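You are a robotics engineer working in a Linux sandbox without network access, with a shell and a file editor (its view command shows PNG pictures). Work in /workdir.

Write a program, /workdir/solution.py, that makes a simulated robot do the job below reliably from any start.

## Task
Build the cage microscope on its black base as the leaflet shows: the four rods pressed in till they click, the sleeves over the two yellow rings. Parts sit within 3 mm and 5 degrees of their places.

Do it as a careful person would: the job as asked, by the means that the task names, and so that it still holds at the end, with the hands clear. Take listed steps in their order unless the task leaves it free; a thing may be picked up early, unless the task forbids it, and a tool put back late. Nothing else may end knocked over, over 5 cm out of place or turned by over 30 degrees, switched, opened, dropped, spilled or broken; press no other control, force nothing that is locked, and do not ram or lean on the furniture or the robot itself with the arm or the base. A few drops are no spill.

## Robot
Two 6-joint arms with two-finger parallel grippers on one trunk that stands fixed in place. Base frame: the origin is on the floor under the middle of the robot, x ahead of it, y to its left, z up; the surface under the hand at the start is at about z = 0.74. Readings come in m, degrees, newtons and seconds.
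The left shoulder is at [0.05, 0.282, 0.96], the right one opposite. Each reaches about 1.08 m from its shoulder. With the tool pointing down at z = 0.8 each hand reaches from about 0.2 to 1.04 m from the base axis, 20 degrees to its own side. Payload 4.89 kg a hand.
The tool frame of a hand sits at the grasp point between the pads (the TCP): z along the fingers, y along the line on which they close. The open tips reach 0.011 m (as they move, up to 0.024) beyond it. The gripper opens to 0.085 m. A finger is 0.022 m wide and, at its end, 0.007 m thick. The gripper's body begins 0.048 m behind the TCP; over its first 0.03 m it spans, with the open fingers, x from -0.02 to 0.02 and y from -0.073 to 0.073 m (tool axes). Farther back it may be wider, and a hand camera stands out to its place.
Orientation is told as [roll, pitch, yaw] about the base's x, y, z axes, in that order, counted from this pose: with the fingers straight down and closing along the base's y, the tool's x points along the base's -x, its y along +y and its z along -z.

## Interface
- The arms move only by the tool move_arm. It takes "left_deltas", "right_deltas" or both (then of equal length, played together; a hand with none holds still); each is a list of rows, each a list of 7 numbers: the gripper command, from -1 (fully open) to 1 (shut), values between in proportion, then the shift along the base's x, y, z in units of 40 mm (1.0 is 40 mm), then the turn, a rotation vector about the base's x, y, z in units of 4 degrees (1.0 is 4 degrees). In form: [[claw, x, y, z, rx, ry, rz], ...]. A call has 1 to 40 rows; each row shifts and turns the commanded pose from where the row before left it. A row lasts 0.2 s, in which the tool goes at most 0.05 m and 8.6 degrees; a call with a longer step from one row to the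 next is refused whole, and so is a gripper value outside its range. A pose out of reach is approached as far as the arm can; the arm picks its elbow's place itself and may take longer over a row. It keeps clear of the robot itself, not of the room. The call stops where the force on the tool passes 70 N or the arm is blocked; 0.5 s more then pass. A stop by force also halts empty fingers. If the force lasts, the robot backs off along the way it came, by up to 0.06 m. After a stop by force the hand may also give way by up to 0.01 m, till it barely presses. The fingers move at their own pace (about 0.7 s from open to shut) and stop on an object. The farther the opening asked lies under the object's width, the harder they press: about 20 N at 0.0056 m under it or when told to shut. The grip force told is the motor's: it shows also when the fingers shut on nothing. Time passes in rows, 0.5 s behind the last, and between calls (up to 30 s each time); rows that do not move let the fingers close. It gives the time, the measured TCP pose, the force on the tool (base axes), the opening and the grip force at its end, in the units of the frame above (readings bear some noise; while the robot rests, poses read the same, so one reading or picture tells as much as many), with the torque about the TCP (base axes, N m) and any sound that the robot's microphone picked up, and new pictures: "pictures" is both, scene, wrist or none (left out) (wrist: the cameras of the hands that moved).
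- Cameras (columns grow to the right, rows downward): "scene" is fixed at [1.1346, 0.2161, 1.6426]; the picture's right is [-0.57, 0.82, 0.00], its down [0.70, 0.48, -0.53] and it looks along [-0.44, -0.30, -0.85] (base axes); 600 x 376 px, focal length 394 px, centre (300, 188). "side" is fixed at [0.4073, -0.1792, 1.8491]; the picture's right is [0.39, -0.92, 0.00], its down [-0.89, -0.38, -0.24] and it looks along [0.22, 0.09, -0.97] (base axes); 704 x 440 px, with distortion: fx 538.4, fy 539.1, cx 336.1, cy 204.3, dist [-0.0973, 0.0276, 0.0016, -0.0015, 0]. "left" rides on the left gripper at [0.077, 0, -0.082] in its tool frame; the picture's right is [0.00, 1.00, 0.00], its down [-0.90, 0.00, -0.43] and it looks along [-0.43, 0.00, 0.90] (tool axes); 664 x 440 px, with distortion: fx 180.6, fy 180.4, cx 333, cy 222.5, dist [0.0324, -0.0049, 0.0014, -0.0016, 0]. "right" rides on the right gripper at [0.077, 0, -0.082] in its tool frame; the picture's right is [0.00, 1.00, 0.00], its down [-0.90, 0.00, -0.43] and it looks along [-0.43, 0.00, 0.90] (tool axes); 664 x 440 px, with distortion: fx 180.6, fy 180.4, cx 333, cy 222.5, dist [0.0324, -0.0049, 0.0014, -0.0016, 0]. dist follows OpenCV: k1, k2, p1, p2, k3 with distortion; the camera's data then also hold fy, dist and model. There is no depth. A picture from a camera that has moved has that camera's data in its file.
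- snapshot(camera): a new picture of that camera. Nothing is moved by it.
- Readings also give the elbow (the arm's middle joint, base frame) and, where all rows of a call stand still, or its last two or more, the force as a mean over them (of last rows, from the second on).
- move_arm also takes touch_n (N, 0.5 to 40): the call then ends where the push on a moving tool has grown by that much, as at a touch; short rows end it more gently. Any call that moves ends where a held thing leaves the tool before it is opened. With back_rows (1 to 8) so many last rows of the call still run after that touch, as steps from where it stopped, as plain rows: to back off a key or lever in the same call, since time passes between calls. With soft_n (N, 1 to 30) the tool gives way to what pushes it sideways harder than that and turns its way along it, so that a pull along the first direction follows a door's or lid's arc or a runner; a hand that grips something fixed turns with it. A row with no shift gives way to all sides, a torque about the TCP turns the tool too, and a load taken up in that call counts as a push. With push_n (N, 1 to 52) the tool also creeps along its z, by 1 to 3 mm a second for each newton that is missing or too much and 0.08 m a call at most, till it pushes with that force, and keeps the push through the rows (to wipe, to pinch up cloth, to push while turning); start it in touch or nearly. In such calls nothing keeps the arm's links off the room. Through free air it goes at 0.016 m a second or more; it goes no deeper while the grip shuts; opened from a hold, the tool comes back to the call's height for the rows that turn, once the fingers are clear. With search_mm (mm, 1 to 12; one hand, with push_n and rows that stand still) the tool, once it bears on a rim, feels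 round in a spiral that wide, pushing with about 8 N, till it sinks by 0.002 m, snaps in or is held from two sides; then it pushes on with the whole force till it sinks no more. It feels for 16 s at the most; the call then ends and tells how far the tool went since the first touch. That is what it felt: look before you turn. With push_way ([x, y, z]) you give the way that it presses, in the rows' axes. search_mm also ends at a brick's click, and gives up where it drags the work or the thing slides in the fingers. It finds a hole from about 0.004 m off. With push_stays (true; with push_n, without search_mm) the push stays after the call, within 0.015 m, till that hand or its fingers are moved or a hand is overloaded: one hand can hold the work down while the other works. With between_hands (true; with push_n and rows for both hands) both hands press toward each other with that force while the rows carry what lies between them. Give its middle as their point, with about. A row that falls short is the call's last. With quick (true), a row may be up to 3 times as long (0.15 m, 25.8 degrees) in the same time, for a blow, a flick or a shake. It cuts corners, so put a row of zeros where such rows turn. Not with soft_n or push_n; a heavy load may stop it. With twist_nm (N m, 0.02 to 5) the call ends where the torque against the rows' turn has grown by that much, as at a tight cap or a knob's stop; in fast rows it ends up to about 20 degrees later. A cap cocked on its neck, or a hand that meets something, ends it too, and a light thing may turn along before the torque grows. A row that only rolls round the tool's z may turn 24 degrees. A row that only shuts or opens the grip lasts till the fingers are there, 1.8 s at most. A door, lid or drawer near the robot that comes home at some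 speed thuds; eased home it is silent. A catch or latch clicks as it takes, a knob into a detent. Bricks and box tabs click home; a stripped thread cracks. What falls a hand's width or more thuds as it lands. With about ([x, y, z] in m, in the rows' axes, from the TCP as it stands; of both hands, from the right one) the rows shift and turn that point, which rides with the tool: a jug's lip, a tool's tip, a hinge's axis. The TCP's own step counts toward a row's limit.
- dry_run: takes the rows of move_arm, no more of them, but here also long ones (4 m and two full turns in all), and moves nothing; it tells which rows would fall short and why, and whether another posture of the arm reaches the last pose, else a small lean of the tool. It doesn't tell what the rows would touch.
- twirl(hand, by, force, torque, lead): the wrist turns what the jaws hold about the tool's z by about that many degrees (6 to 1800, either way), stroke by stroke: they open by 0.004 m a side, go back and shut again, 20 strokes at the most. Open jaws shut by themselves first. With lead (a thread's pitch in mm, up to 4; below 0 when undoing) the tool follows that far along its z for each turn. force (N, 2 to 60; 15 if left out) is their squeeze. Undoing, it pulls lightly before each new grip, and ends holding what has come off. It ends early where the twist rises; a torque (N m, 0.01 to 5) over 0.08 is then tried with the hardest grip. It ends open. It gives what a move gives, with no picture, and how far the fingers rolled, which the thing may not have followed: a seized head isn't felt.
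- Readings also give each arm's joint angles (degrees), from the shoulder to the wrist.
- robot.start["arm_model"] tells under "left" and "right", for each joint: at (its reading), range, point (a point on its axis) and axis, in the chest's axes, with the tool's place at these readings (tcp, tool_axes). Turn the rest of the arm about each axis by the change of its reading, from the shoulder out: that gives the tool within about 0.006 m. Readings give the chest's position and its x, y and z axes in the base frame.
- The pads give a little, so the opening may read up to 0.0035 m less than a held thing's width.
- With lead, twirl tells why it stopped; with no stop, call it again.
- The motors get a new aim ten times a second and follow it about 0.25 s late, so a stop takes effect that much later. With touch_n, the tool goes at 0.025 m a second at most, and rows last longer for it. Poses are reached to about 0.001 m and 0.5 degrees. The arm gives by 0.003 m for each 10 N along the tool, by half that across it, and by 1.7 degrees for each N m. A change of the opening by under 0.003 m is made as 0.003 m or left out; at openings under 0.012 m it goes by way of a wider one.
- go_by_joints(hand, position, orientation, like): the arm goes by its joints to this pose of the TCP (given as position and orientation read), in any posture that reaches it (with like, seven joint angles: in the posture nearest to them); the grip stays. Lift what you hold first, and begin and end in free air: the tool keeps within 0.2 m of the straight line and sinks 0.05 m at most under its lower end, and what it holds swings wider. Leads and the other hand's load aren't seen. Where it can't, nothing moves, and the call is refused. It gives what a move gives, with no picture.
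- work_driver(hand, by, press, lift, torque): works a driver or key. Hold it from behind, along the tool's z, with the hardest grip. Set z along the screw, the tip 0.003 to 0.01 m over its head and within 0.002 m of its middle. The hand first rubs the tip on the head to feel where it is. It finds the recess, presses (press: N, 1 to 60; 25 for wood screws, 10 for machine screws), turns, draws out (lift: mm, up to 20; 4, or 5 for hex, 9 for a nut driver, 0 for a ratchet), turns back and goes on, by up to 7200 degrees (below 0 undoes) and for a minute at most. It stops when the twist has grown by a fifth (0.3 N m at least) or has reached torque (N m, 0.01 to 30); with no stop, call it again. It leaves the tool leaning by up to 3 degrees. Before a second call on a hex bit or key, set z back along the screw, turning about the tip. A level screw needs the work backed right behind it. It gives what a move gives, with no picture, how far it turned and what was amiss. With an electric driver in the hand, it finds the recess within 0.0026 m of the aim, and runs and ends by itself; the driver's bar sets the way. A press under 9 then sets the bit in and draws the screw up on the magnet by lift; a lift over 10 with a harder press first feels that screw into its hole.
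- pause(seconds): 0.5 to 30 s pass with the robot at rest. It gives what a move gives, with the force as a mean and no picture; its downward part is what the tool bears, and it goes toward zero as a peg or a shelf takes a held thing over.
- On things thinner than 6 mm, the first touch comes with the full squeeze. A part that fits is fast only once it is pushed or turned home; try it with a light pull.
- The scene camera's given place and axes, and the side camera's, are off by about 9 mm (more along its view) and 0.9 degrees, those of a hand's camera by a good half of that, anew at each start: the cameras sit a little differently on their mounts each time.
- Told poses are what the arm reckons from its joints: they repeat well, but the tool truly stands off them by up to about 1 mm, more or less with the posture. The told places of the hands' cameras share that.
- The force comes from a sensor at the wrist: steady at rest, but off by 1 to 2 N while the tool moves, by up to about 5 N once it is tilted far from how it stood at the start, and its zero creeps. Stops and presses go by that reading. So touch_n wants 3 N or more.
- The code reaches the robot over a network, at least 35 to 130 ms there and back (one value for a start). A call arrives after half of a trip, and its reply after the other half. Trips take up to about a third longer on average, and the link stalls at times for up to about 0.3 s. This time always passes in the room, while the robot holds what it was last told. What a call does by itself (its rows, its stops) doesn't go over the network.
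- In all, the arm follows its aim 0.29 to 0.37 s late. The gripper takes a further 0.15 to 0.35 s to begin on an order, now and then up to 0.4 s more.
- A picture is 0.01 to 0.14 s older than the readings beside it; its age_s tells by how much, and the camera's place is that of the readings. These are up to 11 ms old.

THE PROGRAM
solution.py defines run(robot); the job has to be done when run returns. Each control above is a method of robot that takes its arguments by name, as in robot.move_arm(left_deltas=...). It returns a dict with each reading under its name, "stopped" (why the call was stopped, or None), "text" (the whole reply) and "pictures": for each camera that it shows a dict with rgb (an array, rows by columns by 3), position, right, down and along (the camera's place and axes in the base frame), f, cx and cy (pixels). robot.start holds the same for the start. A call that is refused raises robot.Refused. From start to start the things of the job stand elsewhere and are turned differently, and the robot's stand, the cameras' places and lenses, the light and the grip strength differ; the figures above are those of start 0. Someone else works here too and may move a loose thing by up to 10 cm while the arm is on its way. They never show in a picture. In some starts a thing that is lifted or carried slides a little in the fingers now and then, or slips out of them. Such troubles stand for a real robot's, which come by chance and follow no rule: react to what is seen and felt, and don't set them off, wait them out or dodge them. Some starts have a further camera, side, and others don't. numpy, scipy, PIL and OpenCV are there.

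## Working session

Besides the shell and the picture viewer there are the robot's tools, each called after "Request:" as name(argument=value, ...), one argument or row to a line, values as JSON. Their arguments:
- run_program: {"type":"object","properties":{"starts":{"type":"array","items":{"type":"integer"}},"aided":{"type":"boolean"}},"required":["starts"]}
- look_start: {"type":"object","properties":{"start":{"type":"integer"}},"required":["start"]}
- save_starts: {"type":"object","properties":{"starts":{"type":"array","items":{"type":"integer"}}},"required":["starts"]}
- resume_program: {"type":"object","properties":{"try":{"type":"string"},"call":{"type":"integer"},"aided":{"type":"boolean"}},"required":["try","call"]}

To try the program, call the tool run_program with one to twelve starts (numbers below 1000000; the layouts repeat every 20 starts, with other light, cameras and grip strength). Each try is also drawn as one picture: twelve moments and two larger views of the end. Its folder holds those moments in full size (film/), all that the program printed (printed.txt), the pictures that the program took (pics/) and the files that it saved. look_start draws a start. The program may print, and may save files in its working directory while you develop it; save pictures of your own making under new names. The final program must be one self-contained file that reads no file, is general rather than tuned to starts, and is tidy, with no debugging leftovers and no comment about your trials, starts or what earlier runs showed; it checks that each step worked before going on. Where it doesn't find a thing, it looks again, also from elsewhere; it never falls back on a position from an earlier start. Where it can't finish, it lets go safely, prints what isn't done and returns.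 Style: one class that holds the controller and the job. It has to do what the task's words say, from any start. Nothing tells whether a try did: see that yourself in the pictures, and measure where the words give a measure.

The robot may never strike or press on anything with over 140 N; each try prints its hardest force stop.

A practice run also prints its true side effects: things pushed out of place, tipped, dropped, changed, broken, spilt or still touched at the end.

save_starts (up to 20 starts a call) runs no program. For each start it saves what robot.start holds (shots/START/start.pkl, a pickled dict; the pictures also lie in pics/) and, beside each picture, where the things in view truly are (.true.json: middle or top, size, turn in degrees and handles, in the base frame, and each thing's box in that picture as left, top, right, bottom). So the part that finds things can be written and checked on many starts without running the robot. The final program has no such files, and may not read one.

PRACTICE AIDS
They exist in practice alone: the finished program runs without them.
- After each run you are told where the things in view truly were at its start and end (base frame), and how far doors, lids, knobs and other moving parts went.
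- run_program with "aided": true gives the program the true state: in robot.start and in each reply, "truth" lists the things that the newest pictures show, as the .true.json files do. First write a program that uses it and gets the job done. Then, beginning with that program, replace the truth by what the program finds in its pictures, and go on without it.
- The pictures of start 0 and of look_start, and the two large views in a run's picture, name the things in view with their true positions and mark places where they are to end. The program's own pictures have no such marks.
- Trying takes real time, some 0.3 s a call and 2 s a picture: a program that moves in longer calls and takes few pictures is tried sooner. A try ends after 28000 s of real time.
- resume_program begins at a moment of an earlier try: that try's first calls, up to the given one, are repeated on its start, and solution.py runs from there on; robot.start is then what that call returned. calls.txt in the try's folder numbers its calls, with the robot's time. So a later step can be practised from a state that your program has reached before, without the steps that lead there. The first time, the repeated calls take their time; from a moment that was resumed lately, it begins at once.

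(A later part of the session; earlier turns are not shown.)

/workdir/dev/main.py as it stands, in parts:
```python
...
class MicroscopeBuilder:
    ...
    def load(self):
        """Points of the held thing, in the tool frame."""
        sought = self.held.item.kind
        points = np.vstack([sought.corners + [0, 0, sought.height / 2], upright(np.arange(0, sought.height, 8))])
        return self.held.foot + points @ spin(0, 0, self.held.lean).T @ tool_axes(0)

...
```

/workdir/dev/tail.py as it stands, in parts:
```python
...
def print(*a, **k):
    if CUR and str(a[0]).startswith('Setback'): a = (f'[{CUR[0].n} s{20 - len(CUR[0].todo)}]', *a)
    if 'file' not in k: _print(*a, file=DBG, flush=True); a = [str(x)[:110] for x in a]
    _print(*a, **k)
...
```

Request:
run_program(
  starts=[140,141,142,143,144,145,146,147,148,149,150,151],
)

```text
start 140: the program ran to its end; ended at 959 s after 422 calls; force stops 0; side effects: none; picture: runs/042_start140/film.png
truly, at the start (base frame, m): lamp puck middle [0.804, -0.368, 0.753], turned 24.0 degrees; opal diffuser middle [0.731, -0.004, 0.745], turned 6.0 degrees; short cage sleeve middle [0.841, -0.233, 0.752], turned 119.0 degrees; short cage sleeve middle [0.644, 0.25, 0.752], turned -80.0 degrees; green cage plate middle [0.822, 0.097, 0.745], turned -43.0 degrees; short cage sleeve middle [0.846, -0.2, 0.752], turned 170.0 degrees; short cage sleeve middle [0.884, -0.021, 0.752], turned 52.0 degrees; red cage plate middle [0.659, 0.079, 0.745], turned 147.0 degrees; long cage sleeve middle [0.68, 0.233, 0.757], turned 70.0 degrees; long cage sleeve middle [0.582, -0.152, 0.757], turned 22.0 degrees; blue cage plate middle [0.845, 0.252, 0.745], turned -26.0 degrees; specimen cell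 middle [0.659, -0.469, 0.747], turned 109.0 degrees; cage objective middle [0.564, -0.095, 0.756], turned -129.0 degrees; draw tube middle [0.715, -0.478, 0.755], turned 174.0 degrees; cage eyepiece middle [0.658, -0.194, 0.76], turned 101.0 degrees; eyepiece cover middle [0.835, -0.025, 0.746], turned -154.0 degrees
truly, at the end (base frame, m): lamp puck middle [0.765, -0.12, 0.758], turned 24.0 degrees; opal diffuser middle [0.765, -0.12, 0.768], turned 6.0 degrees; short cage sleeve middle [0.745, -0.1, 0.772], turned 86.0 degrees; short cage sleeve middle [0.745, -0.1, 0.807], turned -125.0 degrees; green cage plate middle [0.765, -0.12, 0.79], turned 0.0 degrees; short cage sleeve middle [0.785, -0.14, 0.772], turned 60.0 degrees; short cage sleeve middle [0.785, -0.141, 0.807], turned 9.0 degrees; red cage plate middle [0.765, -0.12, 0.825], turned -180.0 degrees; long cage sleeve middle [0.745, -0.1, 0.847], turned 25.0 degrees; long cage sleeve middle [0.785, -0.141, 0.847], turned -23.0 degrees; blue cage plate middle [0.765, -0.12, 0.87], turned -90.0 degrees; specimen cell middle [0.765, -0.121, 0.796], turned 105.0 degrees; cage objective middle [0.766, -0.12, 0.825], turned -129.0 degrees; draw tube middle [0.765, -0.12, 0.888], turned 94.0 degrees; cage eyepiece middle [0.765, -0.12, 0.917], turned 101.0 degrees; eyepiece cover middle [0.765, -0.12, 0.934], turned -94.0 degrees
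The microscope is built.

start 141: the program ran to its end; ended at 875 s after 412 calls; force stops 0; side effects: none; picture: runs/042_start141/film.png
truly, at the start (base frame, m): lamp puck middle [0.575, -0.411, 0.753], turned 133.0 degrees; opal diffuser middle [0.5, -0.347, 0.745], turned 0.0 degrees; short cage sleeve middle [0.622, -0.01, 0.752], turned 104.0 degrees; short cage sleeve middle [0.543, 0.078, 0.752], turned -165.0 degrees; green cage plate middle [0.519, -0.073, 0.745], turned -175.0 degrees; short cage sleeve middle [0.57, -0.238, 0.752], turned 150.0 degrees; short cage sleeve middle [0.572, 0.22, 0.752], turned 129.0 degrees; red cage plate middle [0.685, 0.218, 0.745], turned -86.0 degrees; long cage sleeve middle [0.614, -0.087, 0.757], turned 116.0 degrees; long cage sleeve middle [0.603, 0.073, 0.757], turned -122.0 degrees; blue cage plate middle [0.684, 0.048, 0.745], turned 32.0 degrees; specimen cell middle [0.531, -0.284, 0.747], turned 135.0 degrees; cage objective middle [0.676, -0.053, 0.756], turned -145.0 degrees; draw tube middle [0.57, -0.153, 0.767], turned -30.0 degrees; cage eyepiece middle [0.492, -0.139, 0.76], turned -84.0 degrees; eyepiece cover middle [0.66, -0.542, 0.746], turned -30.0 degrees
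truly, at the end (base frame, m): lamp puck middle [0.665, -0.17, 0.758], turned 132.0 degrees; opal diffuser middle [0.666, -0.17, 0.768], turned 0.0 degrees; short cage sleeve middle [0.645, -0.15, 0.772], turned 56.0 degrees; short cage sleeve middle [0.685, -0.19, 0.807], turned 146.0 degrees; green cage plate middle [0.665, -0.17, 0.79], turned -90.0 degrees; short cage sleeve middle [0.685, -0.19, 0.773], turned 103.0 degrees; short cage sleeve middle [0.645, -0.15, 0.807], turned 80.0 degrees; red cage plate middle [0.665, -0.17, 0.825], turned -90.0 degrees; long cage sleeve middle [0.685, -0.19, 0.847], turned 12.0 degrees; long cage sleeve middle [0.645, -0.15, 0.847], turned -167.0 degrees; blue cage plate middle [0.665, -0.17, 0.87], turned 0.0 degrees; specimen cell middle [0.665, -0.17, 0.796], turned 134.0 degrees; cage objective middle [0.664, -0.17, 0.825], turned -146.0 degrees; draw tube middle [0.665, -0.17, 0.888], turned -30.0 degrees; cage eyepiece middle [0.665, -0.17, 0.917], turned -85.0 degrees; eyepiece cover middle [0.666, -0.17, 0.934], turned -30.0 degrees
The microscope is built.

start 142: the program ran to its end; ended at 970 s after 436 calls; force stops 0; side effects: none; picture: runs/042_start142/film.png
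truly, at the start (base frame, m): lamp puck middle [0.714, -0.186, 0.753], turned 134.0 degrees; opal diffuser middle [0.44, -0.162, 0.745], turned -155.0 degrees; short cage sleeve middle [0.485, 0.113, 0.752], turned -161.0 degrees; short cage sleeve middle [0.594, 0.078, 0.752], turned 70.0 degrees; green cage plate middle [0.489, -0.236, 0.745], turned -105.0 degrees; short cage sleeve middle [0.649, 0.213, 0.752], turned -82.0 degrees; short cage sleeve middle [0.54, -0.077, 0.752], turned -30.0 degrees; red cage plate middle [0.604, -0.001, 0.745], turned 128.0 degrees; long cage sleeve middle [0.548, 0.062, 0.757], turned -80.0 degrees; long cage sleeve middle [0.637, -0.077, 0.757], turned -153.0 degrees; blue cage plate middle [0.474, 0.033, 0.745], turned 77.0 degrees; specimen cell middle [0.497, -0.39, 0.747], turned -39.0 degrees; cage objective middle [0.522, -0.304, 0.756], turned 78.0 degrees; draw tube middle [0.68, -0.284, 0.767], turned -77.0 degrees; cage eyepiece middle [0.71, -0.391, 0.76], turned 30.0 degrees; eyepiece cover middle [0.469, -0.081, 0.746], turned 37.0 degrees
truly, at the end (base frame, m): lamp puck middle [0.615, -0.17, 0.758], turned 134.0 degrees; opal diffuser middle [0.615, -0.17, 0.768], turned -155.0 degrees; short cage sleeve middle [0.635, -0.19, 0.807], turned 151.0 degrees; short cage sleeve middle [0.595, -0.15, 0.772], turned 30.0 degrees; green cage plate middle [0.615, -0.17, 0.79], turned -90.0 degrees; short cage sleeve middle [0.595, -0.15, 0.807], turned -125.0 degrees; short cage sleeve middle [0.635, -0.19, 0.772], turned -85.0 degrees; red cage plate middle [0.615, -0.171, 0.825], turned 90.0 degrees; long cage sleeve middle [0.595, -0.15, 0.847], turned -125.0 degrees; long cage sleeve middle [0.635, -0.19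, 0.847], turned -123.0 degrees; blue cage plate middle [0.615, -0.171, 0.87], turned 90.0 degrees; specimen cell middle [0.615, -0.17, 0.796], turned -32.0 degrees; cage objective middle [0.616, -0.17, 0.825], turned 78.0 degrees; draw tube middle [0.615, -0.17, 0.888], turned -78.0 degrees; cage eyepiece middle [0.616, -0.17, 0.917], turned 30.0 degrees; eyepiece cover middle [0.616, -0.171, 0.934], turned 36.0 degrees
The microscope is built.

start 143: the program ran to its end; ended at 1090 s after 517 calls; force stops 0; side effects: none; picture: runs/042_start143/film.png
truly, at the start (base frame, m): lamp puck middle [0.658, -0.32, 0.753], turned 80.0 degrees; opal diffuser middle [0.68, -0.247, 0.745], turned -77.0 degrees; short cage sleeve middle [0.531, -0.061, 0.752], turned -87.0 degrees; short cage sleeve middle [0.531, -0.24, 0.752], turned -15.0 degrees; green cage plate middle [0.584, 0.063, 0.745], turned -81.0 degrees; short cage sleeve middle [0.431, 0.194, 0.752], turned -81.0 degrees; short cage sleeve middle [0.501, 0.007, 0.752], turned 104.0 degrees; red cage plate middle [0.659, 0.283, 0.745], turned -20.0 degrees; long cage sleeve middle [0.526, -0.105, 0.757], turned -66.0 degrees; long cage sleeve middle [0.726, 0.112, 0.757], turned 42.0 degrees; blue cage plate middle [0.689, 0.004, 0.745], turned -72.0 degrees; specimen cell middle [0.706, -0.431, 0.747], turned 46.0 degrees; cage objective middle [0.481, -0.044, 0.756], turned 110.0 degrees; draw tube middle [0.644, -0.421, 0.767], turned 31.0 degrees; cage eyepiece middle [0.465, -0.343, 0.76], turned 128.0 degrees; eyepiece cover middle [0.51, -0.167, 0.746], turned -135.0 degrees
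truly, at the end (base frame, m): lamp puck middle [0.615, -0.12, 0.758], turned 80.0 degrees; opal diffuser middle [0.615, -0.12, 0.768], turned -77.0 degrees; short cage sleeve middle [0.635, -0.14, 0.773], turned -126.0 degrees; short cage sleeve middle [0.595, -0.1, 0.772], turned -49.0 degrees; green cage plate middle [0.615, -0.12, 0.79], turned -90.0 degrees; short cage sleeve middle [0.595, -0.1, 0.807], turned -124.0 degrees; short cage sleeve middle [0.635, -0.14, 0.807], turned 56.0 degrees; red cage plate middle [0.615, -0.12, 0.825], turned 0.0 degrees; long cage sleeve middle [0.635, -0.14, 0.847], turned -111.0 degrees; long cage sleeve middle [0.595, -0.1, 0.847], turned -3.0 degrees; blue cage plate middle [0.615, -0.12, 0.87], turned -90.0 degrees; specimen cell middle [0.615, -0.12, 0.796], turned 47.0 degrees; cage objective middle [0.615, -0.12, 0.825], turned 110.0 degrees; draw tube middle [0.615, -0.12, 0.888], turned 31.0 degrees; cage eyepiece middle [0.615, -0.12, 0.917], turned 125.0 degrees; eyepiece cover middle [0.615, -0.12, 0.934], turned -134.0 degrees
Setback: stopped in row 13 (left hand): the held thing left the tool; the commanded pose is now the measured one.
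Setback: stopped in row 17 (left hand): the held thing left the tool; the commanded pose is now the measured one.
The microscope is built.

start 144: the program ran to its end; ended at 896 s after 404 calls; force stops 0; side effects: none; picture: runs/042_start144/film.png
truly, at the start (base frame, m): lamp puck middle [0.572, 0.055, 0.753], turned 62.0 degrees; opal diffuser middle [0.571, -0.357, 0.745], turned 42.0 degrees; short cage sleeve middle [0.81, 0.201, 0.752], turned 173.0 degrees; short cage sleeve middle [0.628, -0.294, 0.752], turned -168.0 degrees; green cage plate middle [0.59, 0.372, 0.745], turned -64.0 degrees; short cage sleeve middle [0.766, 0.213, 0.752], turned 88.0 degrees; short cage sleeve middle [0.725, 0.169, 0.752], turned -56.0 degrees; red cage plate middle [0.576, -0.021, 0.745], turned -8.0 degrees; long cage sleeve middle [0.622, 0.09, 0.757], turned 123.0 degrees; long cage sleeve middle [0.797, 0.029, 0.757], turned -32.0 degrees; blue cage plate middle [0.797, 0.381, 0.745], turned 147.0 degrees; specimen cell middle [0.624, 0.039, 0.747], turned 5.0 degrees; cage objective middle [0.798, -0.043, 0.756], turned 128.0 degrees; draw tube middle [0.627, -0.087, 0.767], turned 169.0 degrees; cage eyepiece middle [0.749, -0.143, 0.76], turned -174.0 degrees; eyepiece cover middle [0.773, -0.292, 0.746], turned 131.0 degrees
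truly, at the end (base frame, m): lamp puck middle [0.715, -0.021, 0.758], turned 62.0 degrees; opal diffuser middle [0.715, -0.021, 0.768], turned 38.0 degrees; short cage sleeve middle [0.735, -0.04, 0.807], turned 125.0 degrees; short cage sleeve middle [0.695, 0.0, 0.807], turned 146.0 degrees; green cage plate middle [0.715, -0.02, 0.79], turned -90.0 degrees; short cage sleeve middle [0.695, 0.0, 0.773], turned 37.0 degrees; short cage sleeve middle [0.735, -0.04, 0.772], turned -101.0 degrees; red cage plate middle [0.715, -0.02, 0.825], turned 0.0 degrees; long cage sleeve middle [0.695, 0.0, 0.847], turned 80.0 degrees; long cage sleeve middle [0.735, -0.04, 0.847], turned -47.0 degrees; blue cage plate middle [0.715, -0.02, 0.87], turned -180.0 degrees; specimen cell middle [0.716, -0.021, 0.796], turned 11.0 degrees; cage objective middle [0.715, -0.02, 0.825], turned 8.0 degrees; draw tube middle [0.715, -0.02, 0.888], turned 169.0 degrees; cage eyepiece middle [0.715, -0.02, 0.917], turned -174.0 degrees; eyepiece cover middle [0.716, -0.02, 0.934], turned 131.0 degrees
The microscope is built.

start 145: the program ran to its end; ended at 871 s after 414 calls; force stops 0; side effects: none; picture: runs/042_start145/film.png
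truly, at the start (base frame, m): lamp puck middle [0.698, -0.24, 0.753], turned 121.0 degrees; opal diffuser middle [0.701, -0.184, 0.745], turned -146.0 degrees; short cage sleeve middle [0.505, -0.056, 0.752], turned -62.0 degrees; short cage sleeve middle [0.503, -0.322, 0.752], turned 128.0 degrees; green cage plate middle [0.459, 0.018, 0.745], turned 83.0 degrees; short cage sleeve middle [0.48, 0.093, 0.752], turned -35.0 degrees; short cage sleeve middle [0.734, 0.162, 0.752], turned 43.0 degrees; red cage plate middle [0.607, 0.063, 0.745], turned 161.0 degrees; long cage sleeve middle [0.649, -0.005, 0.757], turned -148.0 degrees; long cage sleeve middle [0.531, 0.019, 0.757], turned -28.0 degrees; blue cage plate middle [0.694, 0.063, 0.745], turned 0.0 degrees; specimen cell middle [0.573, -0.005, 0.747], turned 17.0 degrees; cage objective middle [0.443, -0.235, 0.756], turned 58.0 degrees; draw tube middle [0.471, -0.125, 0.767], turned -137.0 degrees; cage eyepiece middle [0.495, -0.211, 0.76], turned 8.0 degrees; eyepiece cover middle [0.642, -0.487, 0.746], turned -82.0 degrees
truly, at the end (base frame, m): lamp puck middle [0.615, -0.12, 0.758], turned 121.0 degrees; opal diffuser middle [0.616, -0.12, 0.768], turned -146.0 degrees; short cage sleeve middle [0.635, -0.14, 0.772], turned 11.0 degrees; short cage sleeve middle [0.595, -0.1, 0.772], turned 84.0 degrees; green cage plate middle [0.615, -0.12, 0.79], turned 90.0 degrees; short cage sleeve middle [0.635, -0.14, 0.807], turned -79.0 degrees; short cage sleeve middle [0.595, -0.1, 0.807], turned -8.0 degrees; red cage plate middle [0.615, -0.12, 0.825], turned -180.0 degrees; long cage sleeve middle [0.635, -0.14, 0.847], turned 167.0 degrees; long cage sleeve middle [0.595, -0.1, 0.847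], turned -73.0 degrees; blue cage plate middle [0.615, -0.12, 0.87], turned 0.0 degrees; specimen cell middle [0.615, -0.12, 0.796], turned 12.0 degrees; cage objective middle [0.615, -0.119, 0.825], turned 58.0 degrees; draw tube middle [0.615, -0.12, 0.888], turned -138.0 degrees; cage eyepiece middle [0.615, -0.12, 0.917], turned 8.0 degrees; eyepiece cover middle [0.615, -0.12, 0.934], turned -79.0 degrees
The microscope is built.

start 146: the program ran to its end; ended at 1122 s after 511 calls; force stops 0; side effects: none; picture: runs/042_start146/film.png
truly, at the start (base frame, m): lamp puck middle [0.856, -0.083, 0.753], turned 87.0 degrees; opal diffuser middle [0.746, -0.526, 0.745], turned -91.0 degrees; short cage sleeve middle [0.638, -0.193, 0.752], turned -124.0 degrees; short cage sleeve middle [0.783, -0.276, 0.752], turned 161.0 degrees; green cage plate middle [0.816, 0.035, 0.745], turned -49.0 degrees; short cage sleeve middle [0.825, 0.178, 0.752], turned 27.0 degrees; short cage sleeve middle [0.611, 0.039, 0.752], turned -147.0 degrees; red cage plate middle [0.73, 0.223, 0.745], turned 156.0 degrees; long cage sleeve middle [0.89, 0.039, 0.757], turned -138.0 degrees; long cage sleeve middle [0.676, -0.145, 0.757], turned -37.0 degrees; blue cage plate middle [0.625, 0.228, 0.745], turned -157.0 degrees; specimen cell middle [0.653, -0.364, 0.747], turned -83.0 degrees; cage objective middle [0.854, -0.513, 0.756], turned 66.0 degrees; draw tube middle [0.86, -0.348, 0.767], turned 90.0 degrees; cage eyepiece middle [0.678, -0.305, 0.76], turned -46.0 degrees; eyepiece cover middle [0.628, -0.467, 0.746], turned -166.0 degrees
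truly, at the end (base frame, m): lamp puck middle [0.765, -0.17, 0.758], turned 87.0 degrees; opal diffuser middle [0.765, -0.17, 0.768], turned -91.0 degrees; short cage sleeve middle [0.745, -0.15, 0.772], turned -165.0 degrees; short cage sleeve middle [0.785, -0.19, 0.772], turned 77.0 degrees; green cage plate middle [0.765, -0.17, 0.79], turned -90.0 degrees; short cage sleeve middle [0.745, -0.15, 0.807], turned -141.0 degrees; short cage sleeve middle [0.785, -0.19, 0.807], turned 168.0 degrees; red cage plate middle [0.765, -0.17, 0.825], turned 90.0 degrees; long cage sleeve middle [0.745, -0.151, 0.847], turned 177.0 degrees; long cage sleeve middle [0.785, -0.19, 0.847], turned -67.0 degrees; blue cage plate middle [0.765, -0.17, 0.87], turned 180.0 degrees; specimen cell middle [0.765, -0.17, 0.796], turned -77.0 degrees; cage objective middle [0.764, -0.17, 0.825], turned 56.0 degrees; draw tube middle [0.765, -0.17, 0.888], turned 91.0 degrees; cage eyepiece middle [0.765, -0.17, 0.917], turned -45.0 degrees; eyepiece cover middle [0.766, -0.171, 0.934], turned -166.0 degrees
Setback: stopped in row 6 (left hand): the held thing left the tool; the commanded pose is now the measured one.
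Setback: the objective sticks above its seat.
The microscope is built.

start 147: the program ran to its end; ended at 1063 s after 492 calls; force stops 0; side effects: none; picture: runs/042_start147/film.png
truly, at the start (base frame, m): lamp puck middle [0.648, -0.325, 0.753], turned -141.0 degrees; opal diffuser middle [0.856, -0.379, 0.745], turned 139.0 degrees; short cage sleeve middle [0.597, 0.071, 0.752], turned 152.0 degrees; short cage sleeve middle [0.728, -0.05, 0.752], turned -97.0 degrees; green cage plate middle [0.668, -0.003, 0.745], turned 100.0 degrees; short cage sleeve middle [0.771, 0.23, 0.752], turned 72.0 degrees; short cage sleeve middle [0.831, 0.172, 0.752], turned -119.0 degrees; red cage plate middle [0.854, 0.239, 0.745], turned -72.0 degrees; long cage sleeve middle [0.582, -0.028, 0.757], turned 123.0 degrees; long cage sleeve middle [0.708, 0.177, 0.757], turned -43.0 degrees; blue cage plate middle [0.845, 0.044, 0.745], turned -14.0 degrees; specimen cell middle [0.676, -0.232, 0.747], turned 41.0 degrees; cage objective middle [0.589, -0.286, 0.756], turned -171.0 degrees; draw tube middle [0.859, -0.267, 0.767], turned -46.0 degrees; cage eyepiece middle [0.822, -0.478, 0.76], turned 86.0 degrees; eyepiece cover middle [0.784, -0.38, 0.746], turned -111.0 degrees
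truly, at the end (base frame, m): lamp puck middle [0.765, -0.17, 0.758], turned -142.0 degrees; opal diffuser middle [0.765, -0.17, 0.768], turned 139.0 degrees; short cage sleeve middle [0.745, -0.15, 0.772], turned 98.0 degrees; short cage sleeve middle [0.785, -0.19, 0.772], turned -155.0 degrees; green cage plate middle [0.765, -0.17, 0.79], turned 90.0 degrees; short cage sleeve middle [0.745, -0.15, 0.807], turned -34.0 degrees; short cage sleeve middle [0.785, -0.19, 0.807], turned 79.0 degrees; red cage plate middle [0.765, -0.17, 0.825], turned -90.0 degrees; long cage sleeve middle [0.785, -0.19, 0.847], turned 79.0 degrees; long cage sleeve middle [0.745, -0.15, 0.847], turned -148.0 degrees; blue cage plate middle [0.765, -0.17, 0.87], turned 0.0 degrees; specimen cell middle [0.764, -0.171, 0.796], turned 36.0 degrees; cage objective middle [0.765, -0.17, 0.825], turned -171.0 degrees; draw tube middle [0.765, -0.17, 0.888], turned -45.0 degrees; cage eyepiece middle [0.765, -0.17, 0.917], turned 86.0 degrees; eyepiece cover middle [0.765, -0.17, 0.934], turned -110.0 degrees
The microscope is built.

start 148: the program ran to its end; ended at 1078 s after 495 calls; force stops 0; side effects: none; picture: runs/042_start148/film.png
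truly, at the start (base frame, m): lamp puck middle [0.752, -0.258, 0.753], turned 56.0 degrees; opal diffuser middle [0.644, -0.369, 0.745], turned -128.0 degrees; short cage sleeve middle [0.547, 0.047, 0.752], turned 152.0 degrees; short cage sleeve middle [0.616, -0.016, 0.752], turned -175.0 degrees; green cage plate middle [0.802, 0.099, 0.745], turned -14.0 degrees; short cage sleeve middle [0.615, -0.085, 0.752], turned 154.0 degrees; short cage sleeve middle [0.824, 0.248, 0.752], turned 29.0 degrees; red cage plate middle [0.603, 0.169, 0.745], turned 112.0 degrees; long cage sleeve middle [0.813, 0.325, 0.757], turned -175.0 degrees; long cage sleeve middle [0.652, -0.062, 0.757], turned 177.0 degrees; blue cage plate middle [0.744, 0.418, 0.745], turned -5.0 degrees; specimen cell middle [0.566, -0.089, 0.747], turned 54.0 degrees; cage objective middle [0.601, -0.157, 0.756], turned -86.0 degrees; draw tube middle [0.595, 0.069, 0.767], turned 90.0 degrees; cage eyepiece middle [0.538, -0.162, 0.76], turned -172.0 degrees; eyepiece cover middle [0.674, 0.081, 0.746], turned 107.0 degrees
truly, at the end (base frame, m): lamp puck middle [0.715, -0.021, 0.758], turned 56.0 degrees; opal diffuser middle [0.715, -0.02, 0.768], turned -128.0 degrees; short cage sleeve middle [0.735, -0.041, 0.807], turned 99.0 degrees; short cage sleeve middle [0.735, -0.04, 0.772], turned 147.0 degrees; green cage plate middle [0.715, -0.02, 0.79], turned 0.0 degrees; short cage sleeve middle [0.695, 0.0, 0.773], turned 101.0 degrees; short cage sleeve middle [0.695, 0.0, 0.807], turned -9.0 degrees; red cage plate middle [0.715, -0.02, 0.825], turned 90.0 degrees; long cage sleeve middle [0.695, -0.001, 0.847], turned 140.0 degrees; long cage sleeve middle [0.735, -0.041,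 0.847], turned 132.0 degrees; blue cage plate middle [0.715, -0.021, 0.87], turned 0.0 degrees; specimen cell middle [0.715, -0.02, 0.796], turned 57.0 degrees; cage objective middle [0.715, -0.02, 0.825], turned -85.0 degrees; draw tube middle [0.715, -0.021, 0.888], turned 89.0 degrees; cage eyepiece middle [0.715, -0.021, 0.917], turned -172.0 degrees; eyepiece cover middle [0.714, -0.021, 0.934], turned 167.0 degrees
Setback: the short sleeve does not go in.
The microscope is built.

start 149: the program ran to its end; ended at 1479 s after 672 calls; force stops 0; side effects: none; picture: runs/042_start149/film.png
truly, at the start (base frame, m): lamp puck middle [0.509, -0.318, 0.753], turned 2.0 degrees; opal diffuser middle [0.481, -0.136, 0.745], turned -133.0 degrees; short cage sleeve middle [0.496, -0.014, 0.752], turned -31.0 degrees; short cage sleeve middle [0.658, -0.122, 0.752], turned 101.0 degrees; green cage plate middle [0.59, 0.139, 0.745], turned 101.0 degrees; short cage sleeve middle [0.449, 0.035, 0.752], turned 123.0 degrees; short cage sleeve middle [0.727, 0.298, 0.752], turned 180.0 degrees; red cage plate middle [0.659, 0.369, 0.745], turned 94.0 degrees; long cage sleeve middle [0.578, 0.203, 0.757], turned 125.0 degrees; long cage sleeve middle [0.721, 0.167, 0.757], turned 96.0 degrees; blue cage plate middle [0.678, 0.08, 0.745], turned 16.0 degrees; specimen cell middle [0.667, -0.392, 0.747], turned 1.0 degrees; cage objective middle [0.634, 0.212, 0.756], turned 117.0 degrees; draw tube middle [0.5, -0.224, 0.767], turned 37.0 degrees; cage eyepiece middle [0.508, 0.045, 0.76], turned -167.0 degrees; eyepiece cover middle [0.696, -0.192, 0.746], turned 3.0 degrees
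truly, at the end (base frame, m): lamp puck middle [0.615, -0.02, 0.758], turned 10.0 degrees; opal diffuser middle [0.615, -0.02, 0.768], turned -137.0 degrees; short cage sleeve middle [0.595, 0.0, 0.773], turned -81.0 degrees; short cage sleeve middle [0.635, -0.04, 0.772], turned 24.0 degrees; green cage plate middle [0.615, -0.02, 0.79], turned 0.0 degrees; short cage sleeve middle [0.635, -0.04, 0.807], turned 80.0 degrees; short cage sleeve middle [0.595, 0.0, 0.807], turned 134.0 degrees; red cage plate middle [0.615, -0.02, 0.825], turned 90.0 degrees; long cage sleeve middle [0.595, -0.001, 0.847], turned 80.0 degrees; long cage sleeve middle [0.635, -0.04, 0.847], turned 52.0 degrees; blue cage plate middle [0.615, -0.021, 0.87], turned 90.0 degrees; specimen cell middle [0.616, -0.02, 0.796], turned -102.0 degrees; cage objective middle [0.615, -0.02, 0.825], turned 117.0 degrees; draw tube middle [0.615, -0.02, 0.888], turned 36.0 degrees; cage eyepiece middle [0.615, -0.021, 0.917], turned -169.0 degrees; eyepiece cover middle [0.616, -0.021, 0.934], turned 3.0 degrees
Setback: the fingers missed the rod.
Setback: the fingers missed the rod.
Setback: stopped in row 15 (right hand): the held thing left the tool; the commanded pose is now the measured one.
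Setback: the cell is not where it was.
Setback: the objective is not where it was.
The microscope is built.

start 150: the program ran to its end; ended at 904 s after 424 calls; force stops 0; side effects: none; picture: runs/042_start150/film.png
truly, at the start (base frame, m): lamp puck middle [0.505, -0.122, 0.753], turned -14.0 degrees; opal diffuser middle [0.76, -0.191, 0.745], turned -83.0 degrees; short cage sleeve middle [0.761, -0.139, 0.752], turned 57.0 degrees; short cage sleeve middle [0.694, -0.045, 0.752], turned -17.0 degrees; green cage plate middle [0.529, -0.039, 0.745], turned 72.0 degrees; short cage sleeve middle [0.588, -0.251, 0.752], turned 174.0 degrees; short cage sleeve middle [0.557, -0.105, 0.752], turned 154.0 degrees; red cage plate middle [0.732, 0.017, 0.745], turned -78.0 degrees; long cage sleeve middle [0.518, 0.125, 0.757], turned -168.0 degrees; long cage sleeve middle [0.705, 0.188, 0.757], turned 132.0 degrees; blue cage plate middle [0.723, -0.31, 0.745], turned -21.0 degrees; specimen cell middle [0.707, -0.507, 0.747], turned 86.0 degrees; cage objective middle [0.736, -0.055, 0.756], turned -130.0 degrees; draw tube middle [0.535, -0.405, 0.767], turned -158.0 degrees; cage eyepiece middle [0.567, -0.35, 0.76], turned 11.0 degrees; eyepiece cover middle [0.752, -0.418, 0.746], turned 171.0 degrees
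truly, at the end (base frame, m): lamp puck middle [0.665, -0.17, 0.758], turned -13.0 degrees; opal diffuser middle [0.666, -0.17, 0.768], turned -83.0 degrees; short cage sleeve middle [0.685, -0.191, 0.772], turned 55.0 degrees; short cage sleeve middle [0.645, -0.15, 0.807], turned -58.0 degrees; green cage plate middle [0.665, -0.17, 0.79], turned 90.0 degrees; short cage sleeve middle [0.645, -0.15, 0.772], turned 119.0 degrees; short cage sleeve middle [0.685, -0.19, 0.807], turned 108.0 degrees; red cage plate middle [0.665, -0.17, 0.825], turned -90.0 degrees; long cage sleeve middle [0.685, -0.19, 0.847], turned 147.0 degrees; long cage sleeve middle [0.645, -0.15, 0.847], turned 86.0 degrees; blue cage plate middle [0.665, -0.17, 0.87], turned 0.0 degrees; specimen cell middle [0.665, -0.17, 0.796], turned 83.0 degrees; cage objective middle [0.665, -0.171, 0.825], turned -129.0 degrees; draw tube middle [0.665, -0.17, 0.888], turned -158.0 degrees; cage eyepiece middle [0.665, -0.17, 0.917], turned 11.0 degrees; eyepiece cover middle [0.665, -0.17, 0.934], turned 171.0 degrees
The microscope is built.

start 151: the program ran to its end; ended at 1092 s after 508 calls; force stops 0; side effects: none; picture: runs/042_start151/film.png
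truly, at the start (base frame, m): lamp puck middle [0.527, -0.249, 0.753], turned -92.0 degrees; opal diffuser middle [0.469, 0.12, 0.745], turned 136.0 degrees; short cage sleeve middle [0.709, 0.002, 0.752], turned -125.0 degrees; short cage sleeve middle [0.435, 0.184, 0.752], turned 30.0 degrees; green cage plate middle [0.447, 0.383, 0.745], turned -119.0 degrees; short cage sleeve middle [0.552, 0.235, 0.752], turned 114.0 degrees; short cage sleeve middle [0.436, 0.243, 0.752], turned -148.0 degrees; red cage plate middle [0.694, 0.405, 0.745], turned 145.0 degrees; long cage sleeve middle [0.599, 0.216, 0.757], turned 57.0 degrees; long cage sleeve middle [0.732, 0.243, 0.757], turned -35.0 degrees; blue cage plate middle [0.707, 0.179, 0.745], turned 56.0 degrees; specimen cell middle [0.653, -0.27, 0.747], turned 41.0 degrees; cage objective middle [0.581, -0.33, 0.756], turned -133.0 degrees; draw tube middle [0.698, -0.077, 0.767], turned 175.0 degrees; cage eyepiece middle [0.688, -0.135, 0.76], turned -71.0 degrees; eyepiece cover middle [0.49, 0.0, 0.746], turned -154.0 degrees
truly, at the end (base frame, m): lamp puck middle [0.615, 0.03, 0.758], turned -81.0 degrees; opal diffuser middle [0.615, 0.03, 0.768], turned 136.0 degrees; short cage sleeve middle [0.635, 0.01, 0.772], turned 143.0 degrees; short cage sleeve middle [0.635, 0.009, 0.807], turned -11.0 degrees; green cage plate middle [0.615, 0.03, 0.79], turned -90.0 degrees; short cage sleeve middle [0.595, 0.05, 0.772], turned 70.0 degrees; short cage sleeve middle [0.595, 0.05, 0.807], turned 169.0 degrees; red cage plate middle [0.615, 0.029, 0.825], turned -180.0 degrees; long cage sleeve middle [0.635, 0.01, 0.847], turned 12.0 degrees; long cage sleeve middle [0.595, 0.05, 0.847], turned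 -80.0 degrees; blue cage plate middle [0.615, 0.03, 0.87], turned 90.0 degrees; specimen cell middle [0.616, 0.029, 0.796], turned 38.0 degrees; cage objective middle [0.615, 0.029, 0.825], turned -133.0 degrees; draw tube middle [0.615, 0.03, 0.888], turned 174.0 degrees; cage eyepiece middle [0.615, 0.03, 0.917], turned -71.0 degrees; eyepiece cover middle [0.616, 0.03, 0.934], turned -153.0 degrees
Setback: the lamp is not where it was.
Setback: stopped in row 3 (left hand): the held thing left the tool; the commanded pose is now the measured one.
Setback: the red plate sticks above its seat.
The microscope is built.
```

```bash
cd /workdir && md5sum solution.py dev/final_v2h.py && cat ck.py | head -40; ls runs/042_start149; ls runs/042_start149/film; for d in runs/042_start*; do echo $d $(grep -ci 'snap' $d/calls.txt); done; head -5 runs/042_start149/calls.txt
```

```text
97071f996141e8a2bfe2423a9a0e9304  solution.py
97071f996141e8a2bfe2423a9a0e9304  dev/final_v2h.py
"""usage: ck.py RUNPREFIX : end state from the last truth in the log + setbacks"""
import sys,glob,re
from lg import *
for d in sorted(glob.glob(f'/workdir/runs/{sys.argv[1]}_*')):
    print('==',d.split('/')[-1])
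    for l in open(d+'/dbg.txt'):
        if re.search('Setback|inspect|did |sighted|Stopped|Error|\\] at |stock \\{.+\\}|heard: (?!snap)|dropp|ROUGH|NOT seated|DROP',l) or re.search(r'in after (\d\d|[7-9])',l): print('  ',l.rstrip()[:int(sys.argv[2]) if len(sys.argv)>2 else 170])
calls.txt
film
film.png
pics
printed.txt
solution.py
00_0s.png
01_38s.png
02_117s.png
03_179s.png
04_254s.png
05_353s.png
06_541s.png
07_746s.png
08_922s.png
09_1078s.png
10_1329s.png
11_1479s.png
runs/042_start140 65
runs/042_start141 64
runs/042_start142 64
runs/042_start143 81
runs/042_start144 61
runs/042_start145 61
runs/042_start146 79
runs/042_start147 80
runs/042_start148 69
runs/042_start149 115
runs/042_start150 67
runs/042_start151 84
1 2.9 s move_arm
2 5.0 s move_arm
3 5.1 s snapshot
4 7.1 s move_arm
5 7.2 s snapshot
```

View /workdir/runs/042_start149/film.png

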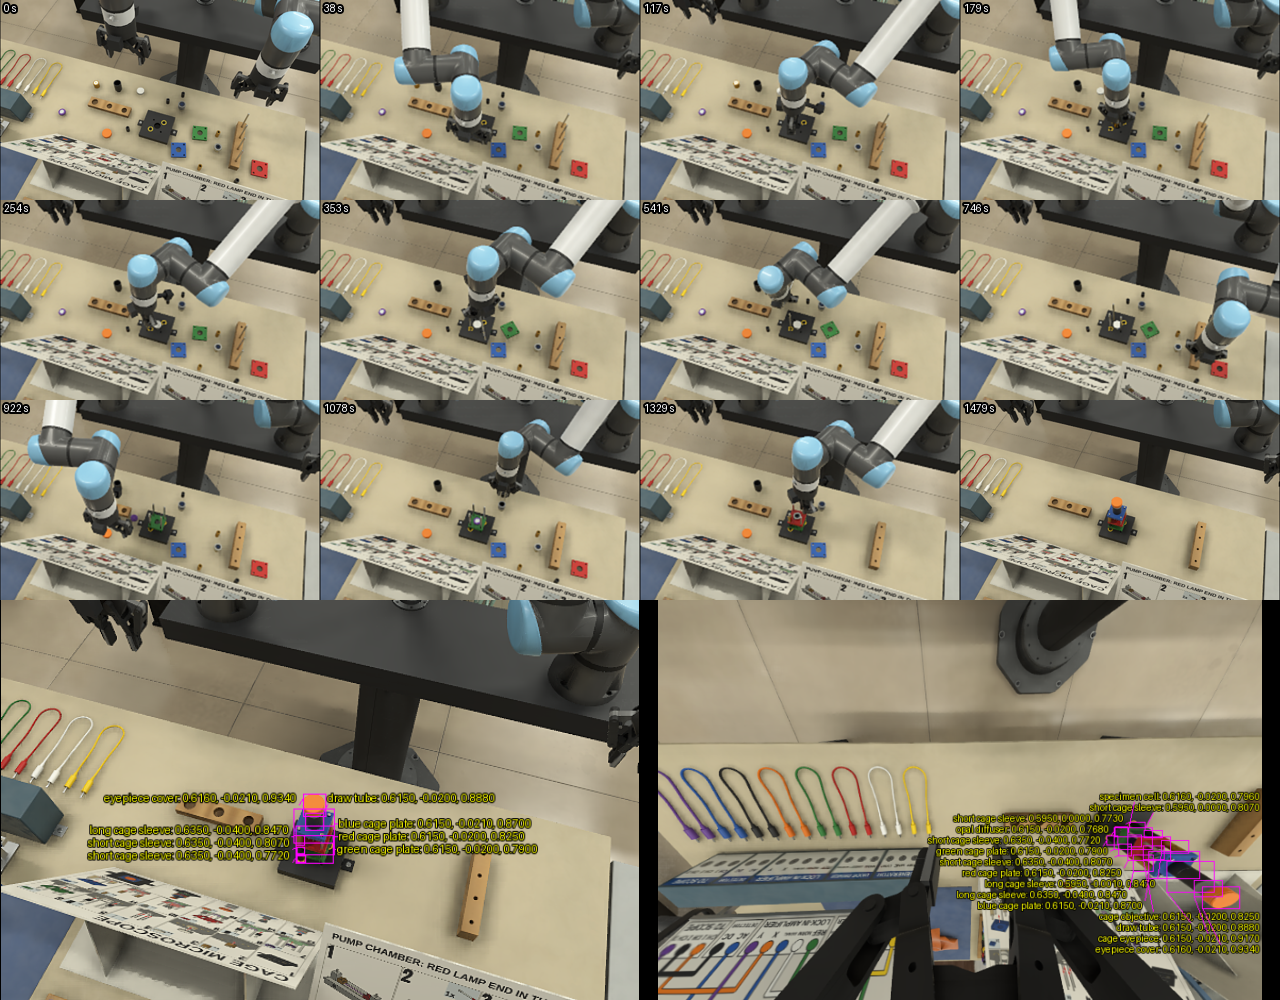

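```bash
cd /workdir && python3 - <<'E'
import glob,cv2,numpy as np
tiles=[]
for d in sorted(glob.glob('runs/042_start*')):
    im=cv2.imread(sorted(glob.glob(d+'/film/*.png'))[-1])
    hsv=cv2.cvtColor(im,cv2.COLOR_BGR2HSV).astype(int)
    m=((hsv[...,0]>7)&(hsv[...,0]<17)&(hsv[...,1]>160)&(hsv[...,2]>190)).astype(np.float32)
    m=cv2.GaussianBlur(m,(0,0),4); y,x=np.unravel_index(m.argmax(),m.shape)
    p=cv2.copyMakeBorder(im,100,100,100,100,cv2.BORDER_CONSTANT)
    t=cv2.resize(p[y+100-20:y+100+90,x+100-55:x+100+55],None,fx=3.2,fy=3.2,interpolation=cv2.INTER_CUBIC)
    cv2.putText(t,d[-3:],(5,22),0,0.8,(0,0,255),2); tiles.append(t)
cv2.imwrite('ends_042.png',np.vstack([np.hstack(tiles[i:i+4]) for i in (0,4,8)]))
fs=sorted(glob.glob('runs/042_start149/film/*.png'))[4:8]
ts=[]
for f in fs:
    im=cv2.imread(f); h,w=im.shape[:2]
    t=cv2.resize(im[int(.35*h):int(.92*h),int(.28*w):int(.88*w)],None,fx=1.8,fy=1.8,interpolation=cv2.INTER_CUBIC)
    cv2.putText(t,f.split('/')[-1],(5,22),0,0.8,(0,0,255),2); ts.append(t)
cv2.imwrite('mid_149.png',np.vstack([np.hstack(ts[:2]),np.hstack(ts[2:])]))
E
ls runs/042_start149/pics | head -8; ls runs/042_start149/pics | wc -l; awk '$2>240 && $2<560' runs/042_start149/calls.txt | awk '{printf "%s:%s:%s ", $1,$2,substr($4,1,1)} END{print ""}'
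```

```text
000_left.json
000_left.png
000_right.json
000_right.png
000_scene.json
000_scene.png
000_side.json
000_side.png
238
102:240.6:m 103:242.6:m 104:243.7:m 105:248.2:m 106:249.3:m 107:254.1:m 108:255.1:m 109:256.4:m 110:257.5:m 111:260.6:m 112:263.7:m 113:265.4:m 114:267.1:m 115:268.4:m 116:269.9:m 117:271.9:m 118:273.4:m 119:278.6:m 120:278.6:s 121:282.1:m 122:282.2:s 123:283.4:m 124:287.3:m 125:289.0:m 126:291.1:m 127:292.1:m 128:296.3:m 129:297.4:m 130:299.1:m 131:300.2:m 132:303.5:m 133:303.6:s 134:306.7:m 135:308.2:m 136:309.3:m 137:312.1:m 138:315.0:m 139:317.9:m 140:320.8:m 141:323.6:m 142:326.5:m 143:329.4:m 144:332.3:m 145:335.2:m 146:338.1:m 147:341.0:m 148:343.9:m 149:346.8:m 150:349.6:m 151:352.5:m 152:355.4:m 153:358.3:m 154:361.2:m 155:364.1:m 156:367.0:m 157:369.9:m 158:372.8:m 159:374.4:m 160:377.3:m 161:379.0:m 162:381.9:m 163:383.6:m 164:386.5:m 165:388.2:m 166:391.1:m 167:392.7:m 168:395.6:m 169:397.3:m 170:400.2:m 171:401.9:m 172:404.8:m 173:406.5:m 174:409.4:m 175:411.1:m 176:413.9:m 177:415.6:m 178:418.5:m 179:420.2:m 180:423.1:m 181:424.8:m 182:427.7:m 183:429.4:m 184:432.3:m 185:433.9:m 186:436.8:m 187:438.5:m 188:441.4:m 189:443.1:m 190:446.0:m 191:447.7:m 192:450.6:m 193:452.3:m 194:455.2:m 195:456.8:m 196:459.7:m 197:461.4:m 198:462.8:m 199:464.3:m 200:465.6:m 201:467.1:m 202:468.4:m 203:469.5:m 204:473.4:m 205:475.1:m 206:476.8:m 207:478.5:m 208:480.4:m 209:483.1:m 210:483.1:s 211:485.7:m 212:485.7:s 213:488.1:m 214:488.1:s 215:494.2:m 216:494.2:s 217:498.2:m 218:498.2:s 219:502.4:m 220:502.4:s 221:509.9:m 222:510.0:s 223:513.9:m 224:514.0:s 225:517.9:m 226:518.0:s 227:523.6:m 228:526.3:m 229:526.4:s 230:528.1:m 231:529.8:m 232:531.0:m 233:532.7:m 234:534.0:m 235:538.8:m 236:541.5:m 237:544.1:m 238:545.6:m 239:547.7:m 240:554.1:m 241:555.6:m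 242:559.7:m 243:559.7:s 
```

View /workdir/ends_042.png

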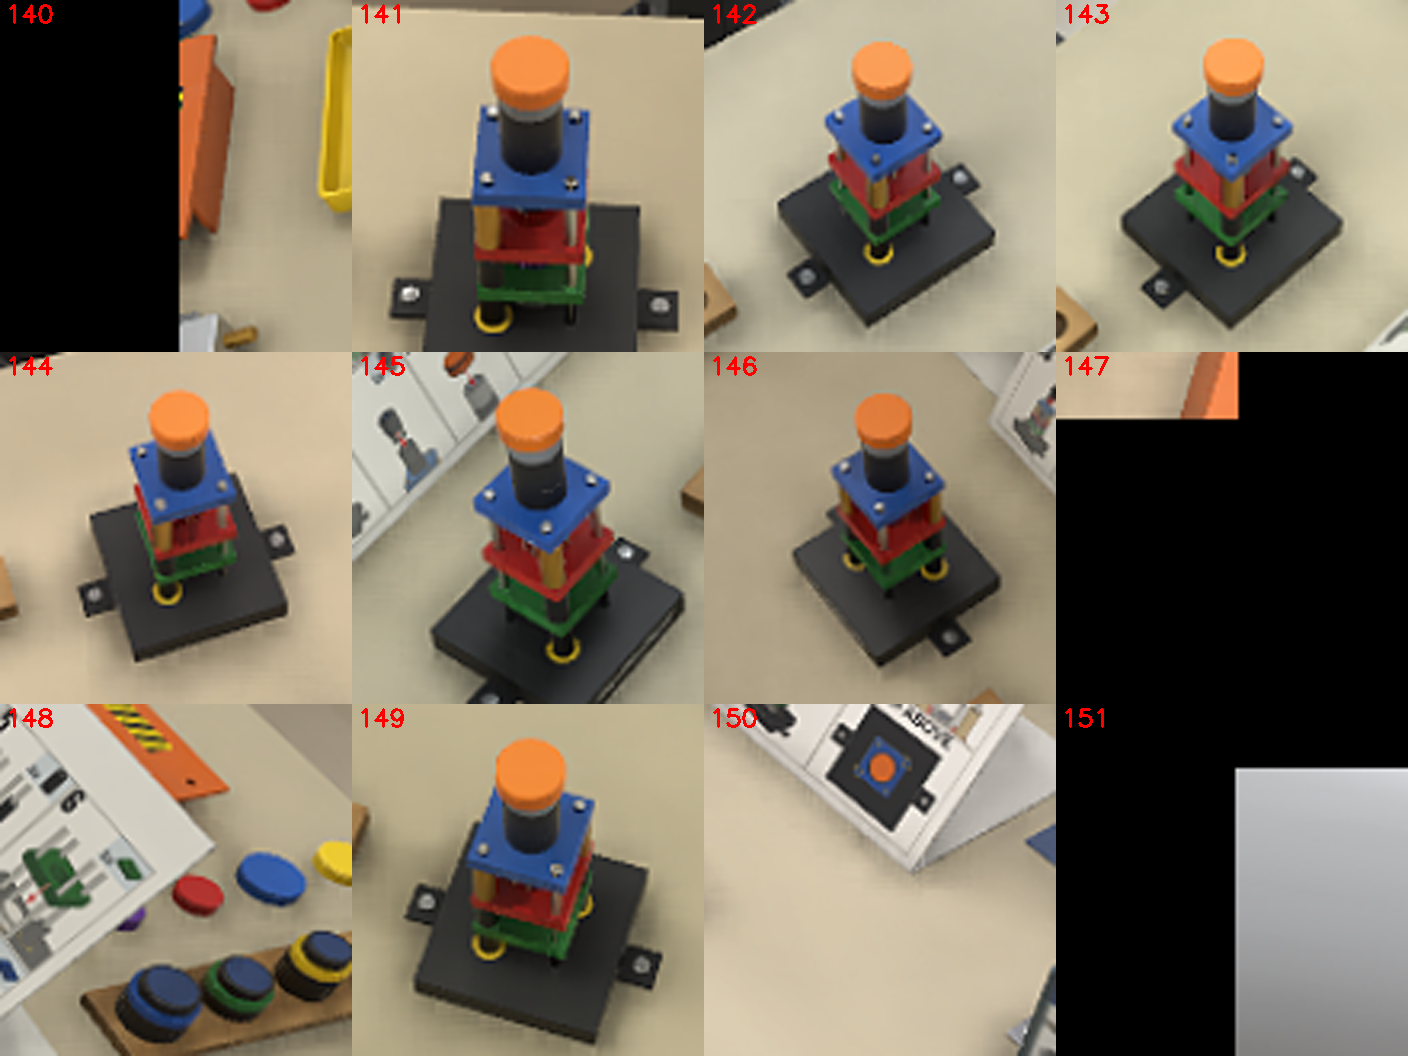

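View /workdir/mid_149.png

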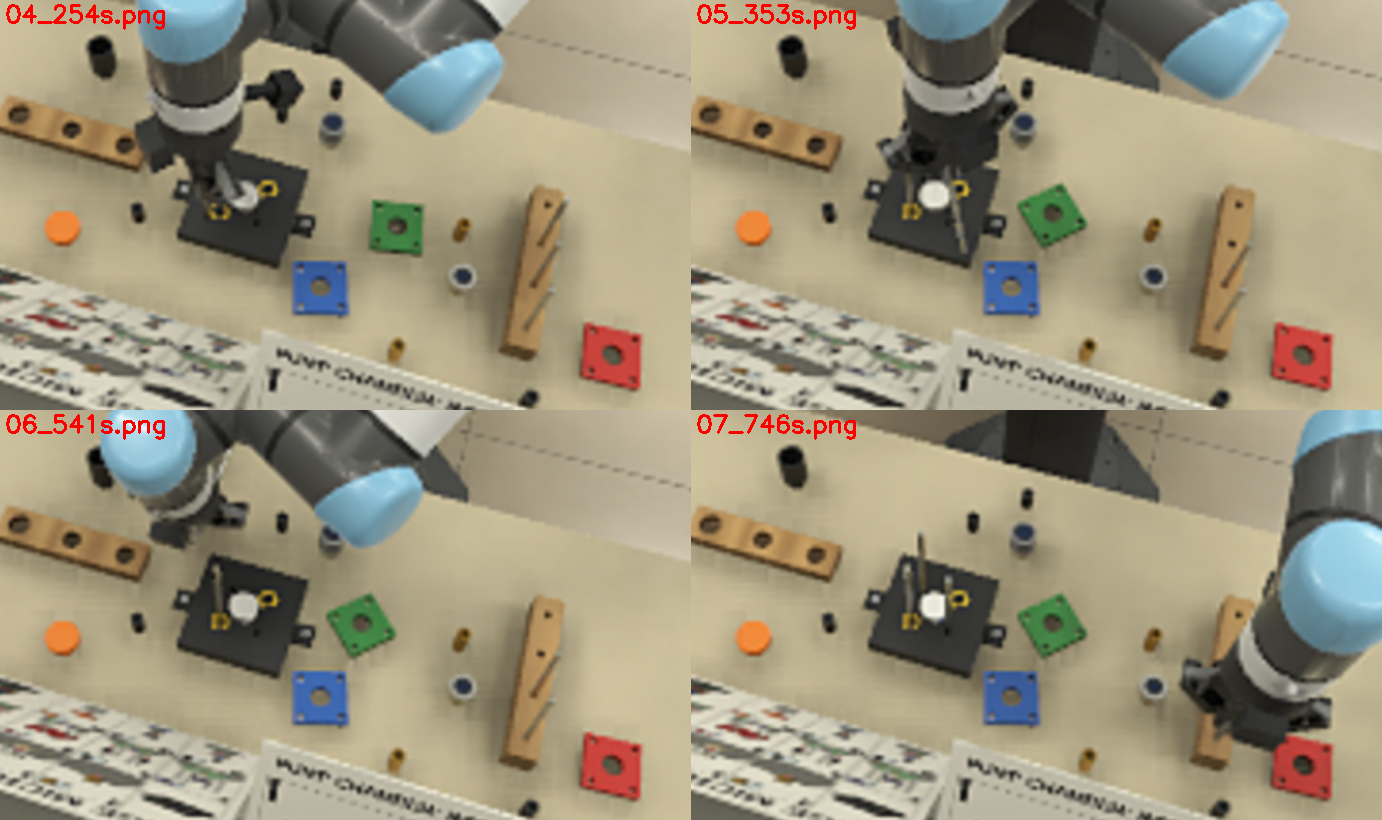

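```bash
cd /workdir && python3 - <<'E'
import glob,cv2,numpy as np,json
base={'140':(.765,-.12),'147':(.765,-.17),'148':(.715,-.02),'150':(.665,-.17),'151':(.615,.03)}
tiles=[]
for s,b in base.items():
    d='runs/042_start'+s
    im=cv2.imread(sorted(glob.glob(d+'/film/*.png'))[-1])
    c=json.load(open(d+'/pics/000_scene.json'))
    v=np.array([*b,.85])-c['position']; x,y,z=(v@c[k] for k in('right','down','along'))
    k=im.shape[1]/(2*c['cx'])
    x=int(k*(c['f']*x/z+c['cx'])); y=int(k*(c['f']*y/z+c['cy']))
    p=cv2.copyMakeBorder(im,100,100,100,100,cv2.BORDER_CONSTANT)
    t=cv2.resize(p[y+100-65:y+100+65,x+100-65:x+100+65],None,fx=3.2,fy=3.2,interpolation=cv2.INTER_CUBIC)
    cv2.putText(t,s,(5,22),0,0.8,(0,0,255),2); tiles.append(t)
tiles.append(tiles[0]*0)
cv2.imwrite('ends_042b.png',np.vstack([np.hstack(tiles[:3]),np.hstack(tiles[3:])]))
fs=sorted(f for f in glob.glob('runs/042_start149/pics/*.png'))
import os
print([os.path.basename(f) for f in fs][30:60])
snaps=[l.split()[:2] for l in open('runs/042_start149/calls.txt') if 'snapshot' in l]
print([(i+1,*s) for i,s in enumerate(snaps)][24:48])
E
```

```text
['077_left.png', '082_right.png', '099_right.png', '102_right.png', '116_right.png', '121_left.png', '123_left.png', '147_left.png', '149_left.png', '162_left.png', '247_left.png', '249_left.png', '252_left.png', '254_left.png', '256_left.png', '258_left.png', '260_left.png', '263_left.png', '265_left.png', '268_left.png', '283_right.png', '293_right.png', '295_right.png', '297_right.png', '299_right.png', '301_right.png', '303_right.png', '306_right.png', '328_left.png', '350_left.png']
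[(25, '56', '139.3'), (26, '58', '143.3'), (27, '60', '147.3'), (28, '64', '166.1'), (29, '78', '193.3'), (30, '81', '198.2'), (31, '93', '219.4'), (32, '97', '230.1'), (33, '99', '233.7'), (34, '120', '278.6'), (35, '122', '282.2'), (36, '133', '303.6'), (37, '210', '483.1'), (38, '212', '485.7'), (39, '214', '488.1'), (40, '216', '494.2'), (41, '218', '498.2'), (42, '220', '502.4'), (43, '222', '510.0'), (44, '224', '514.0'), (45, '226', '518.0'), (46, '229', '526.4'), (47, '243', '559.7'), (48, '252', '574.5')]
```

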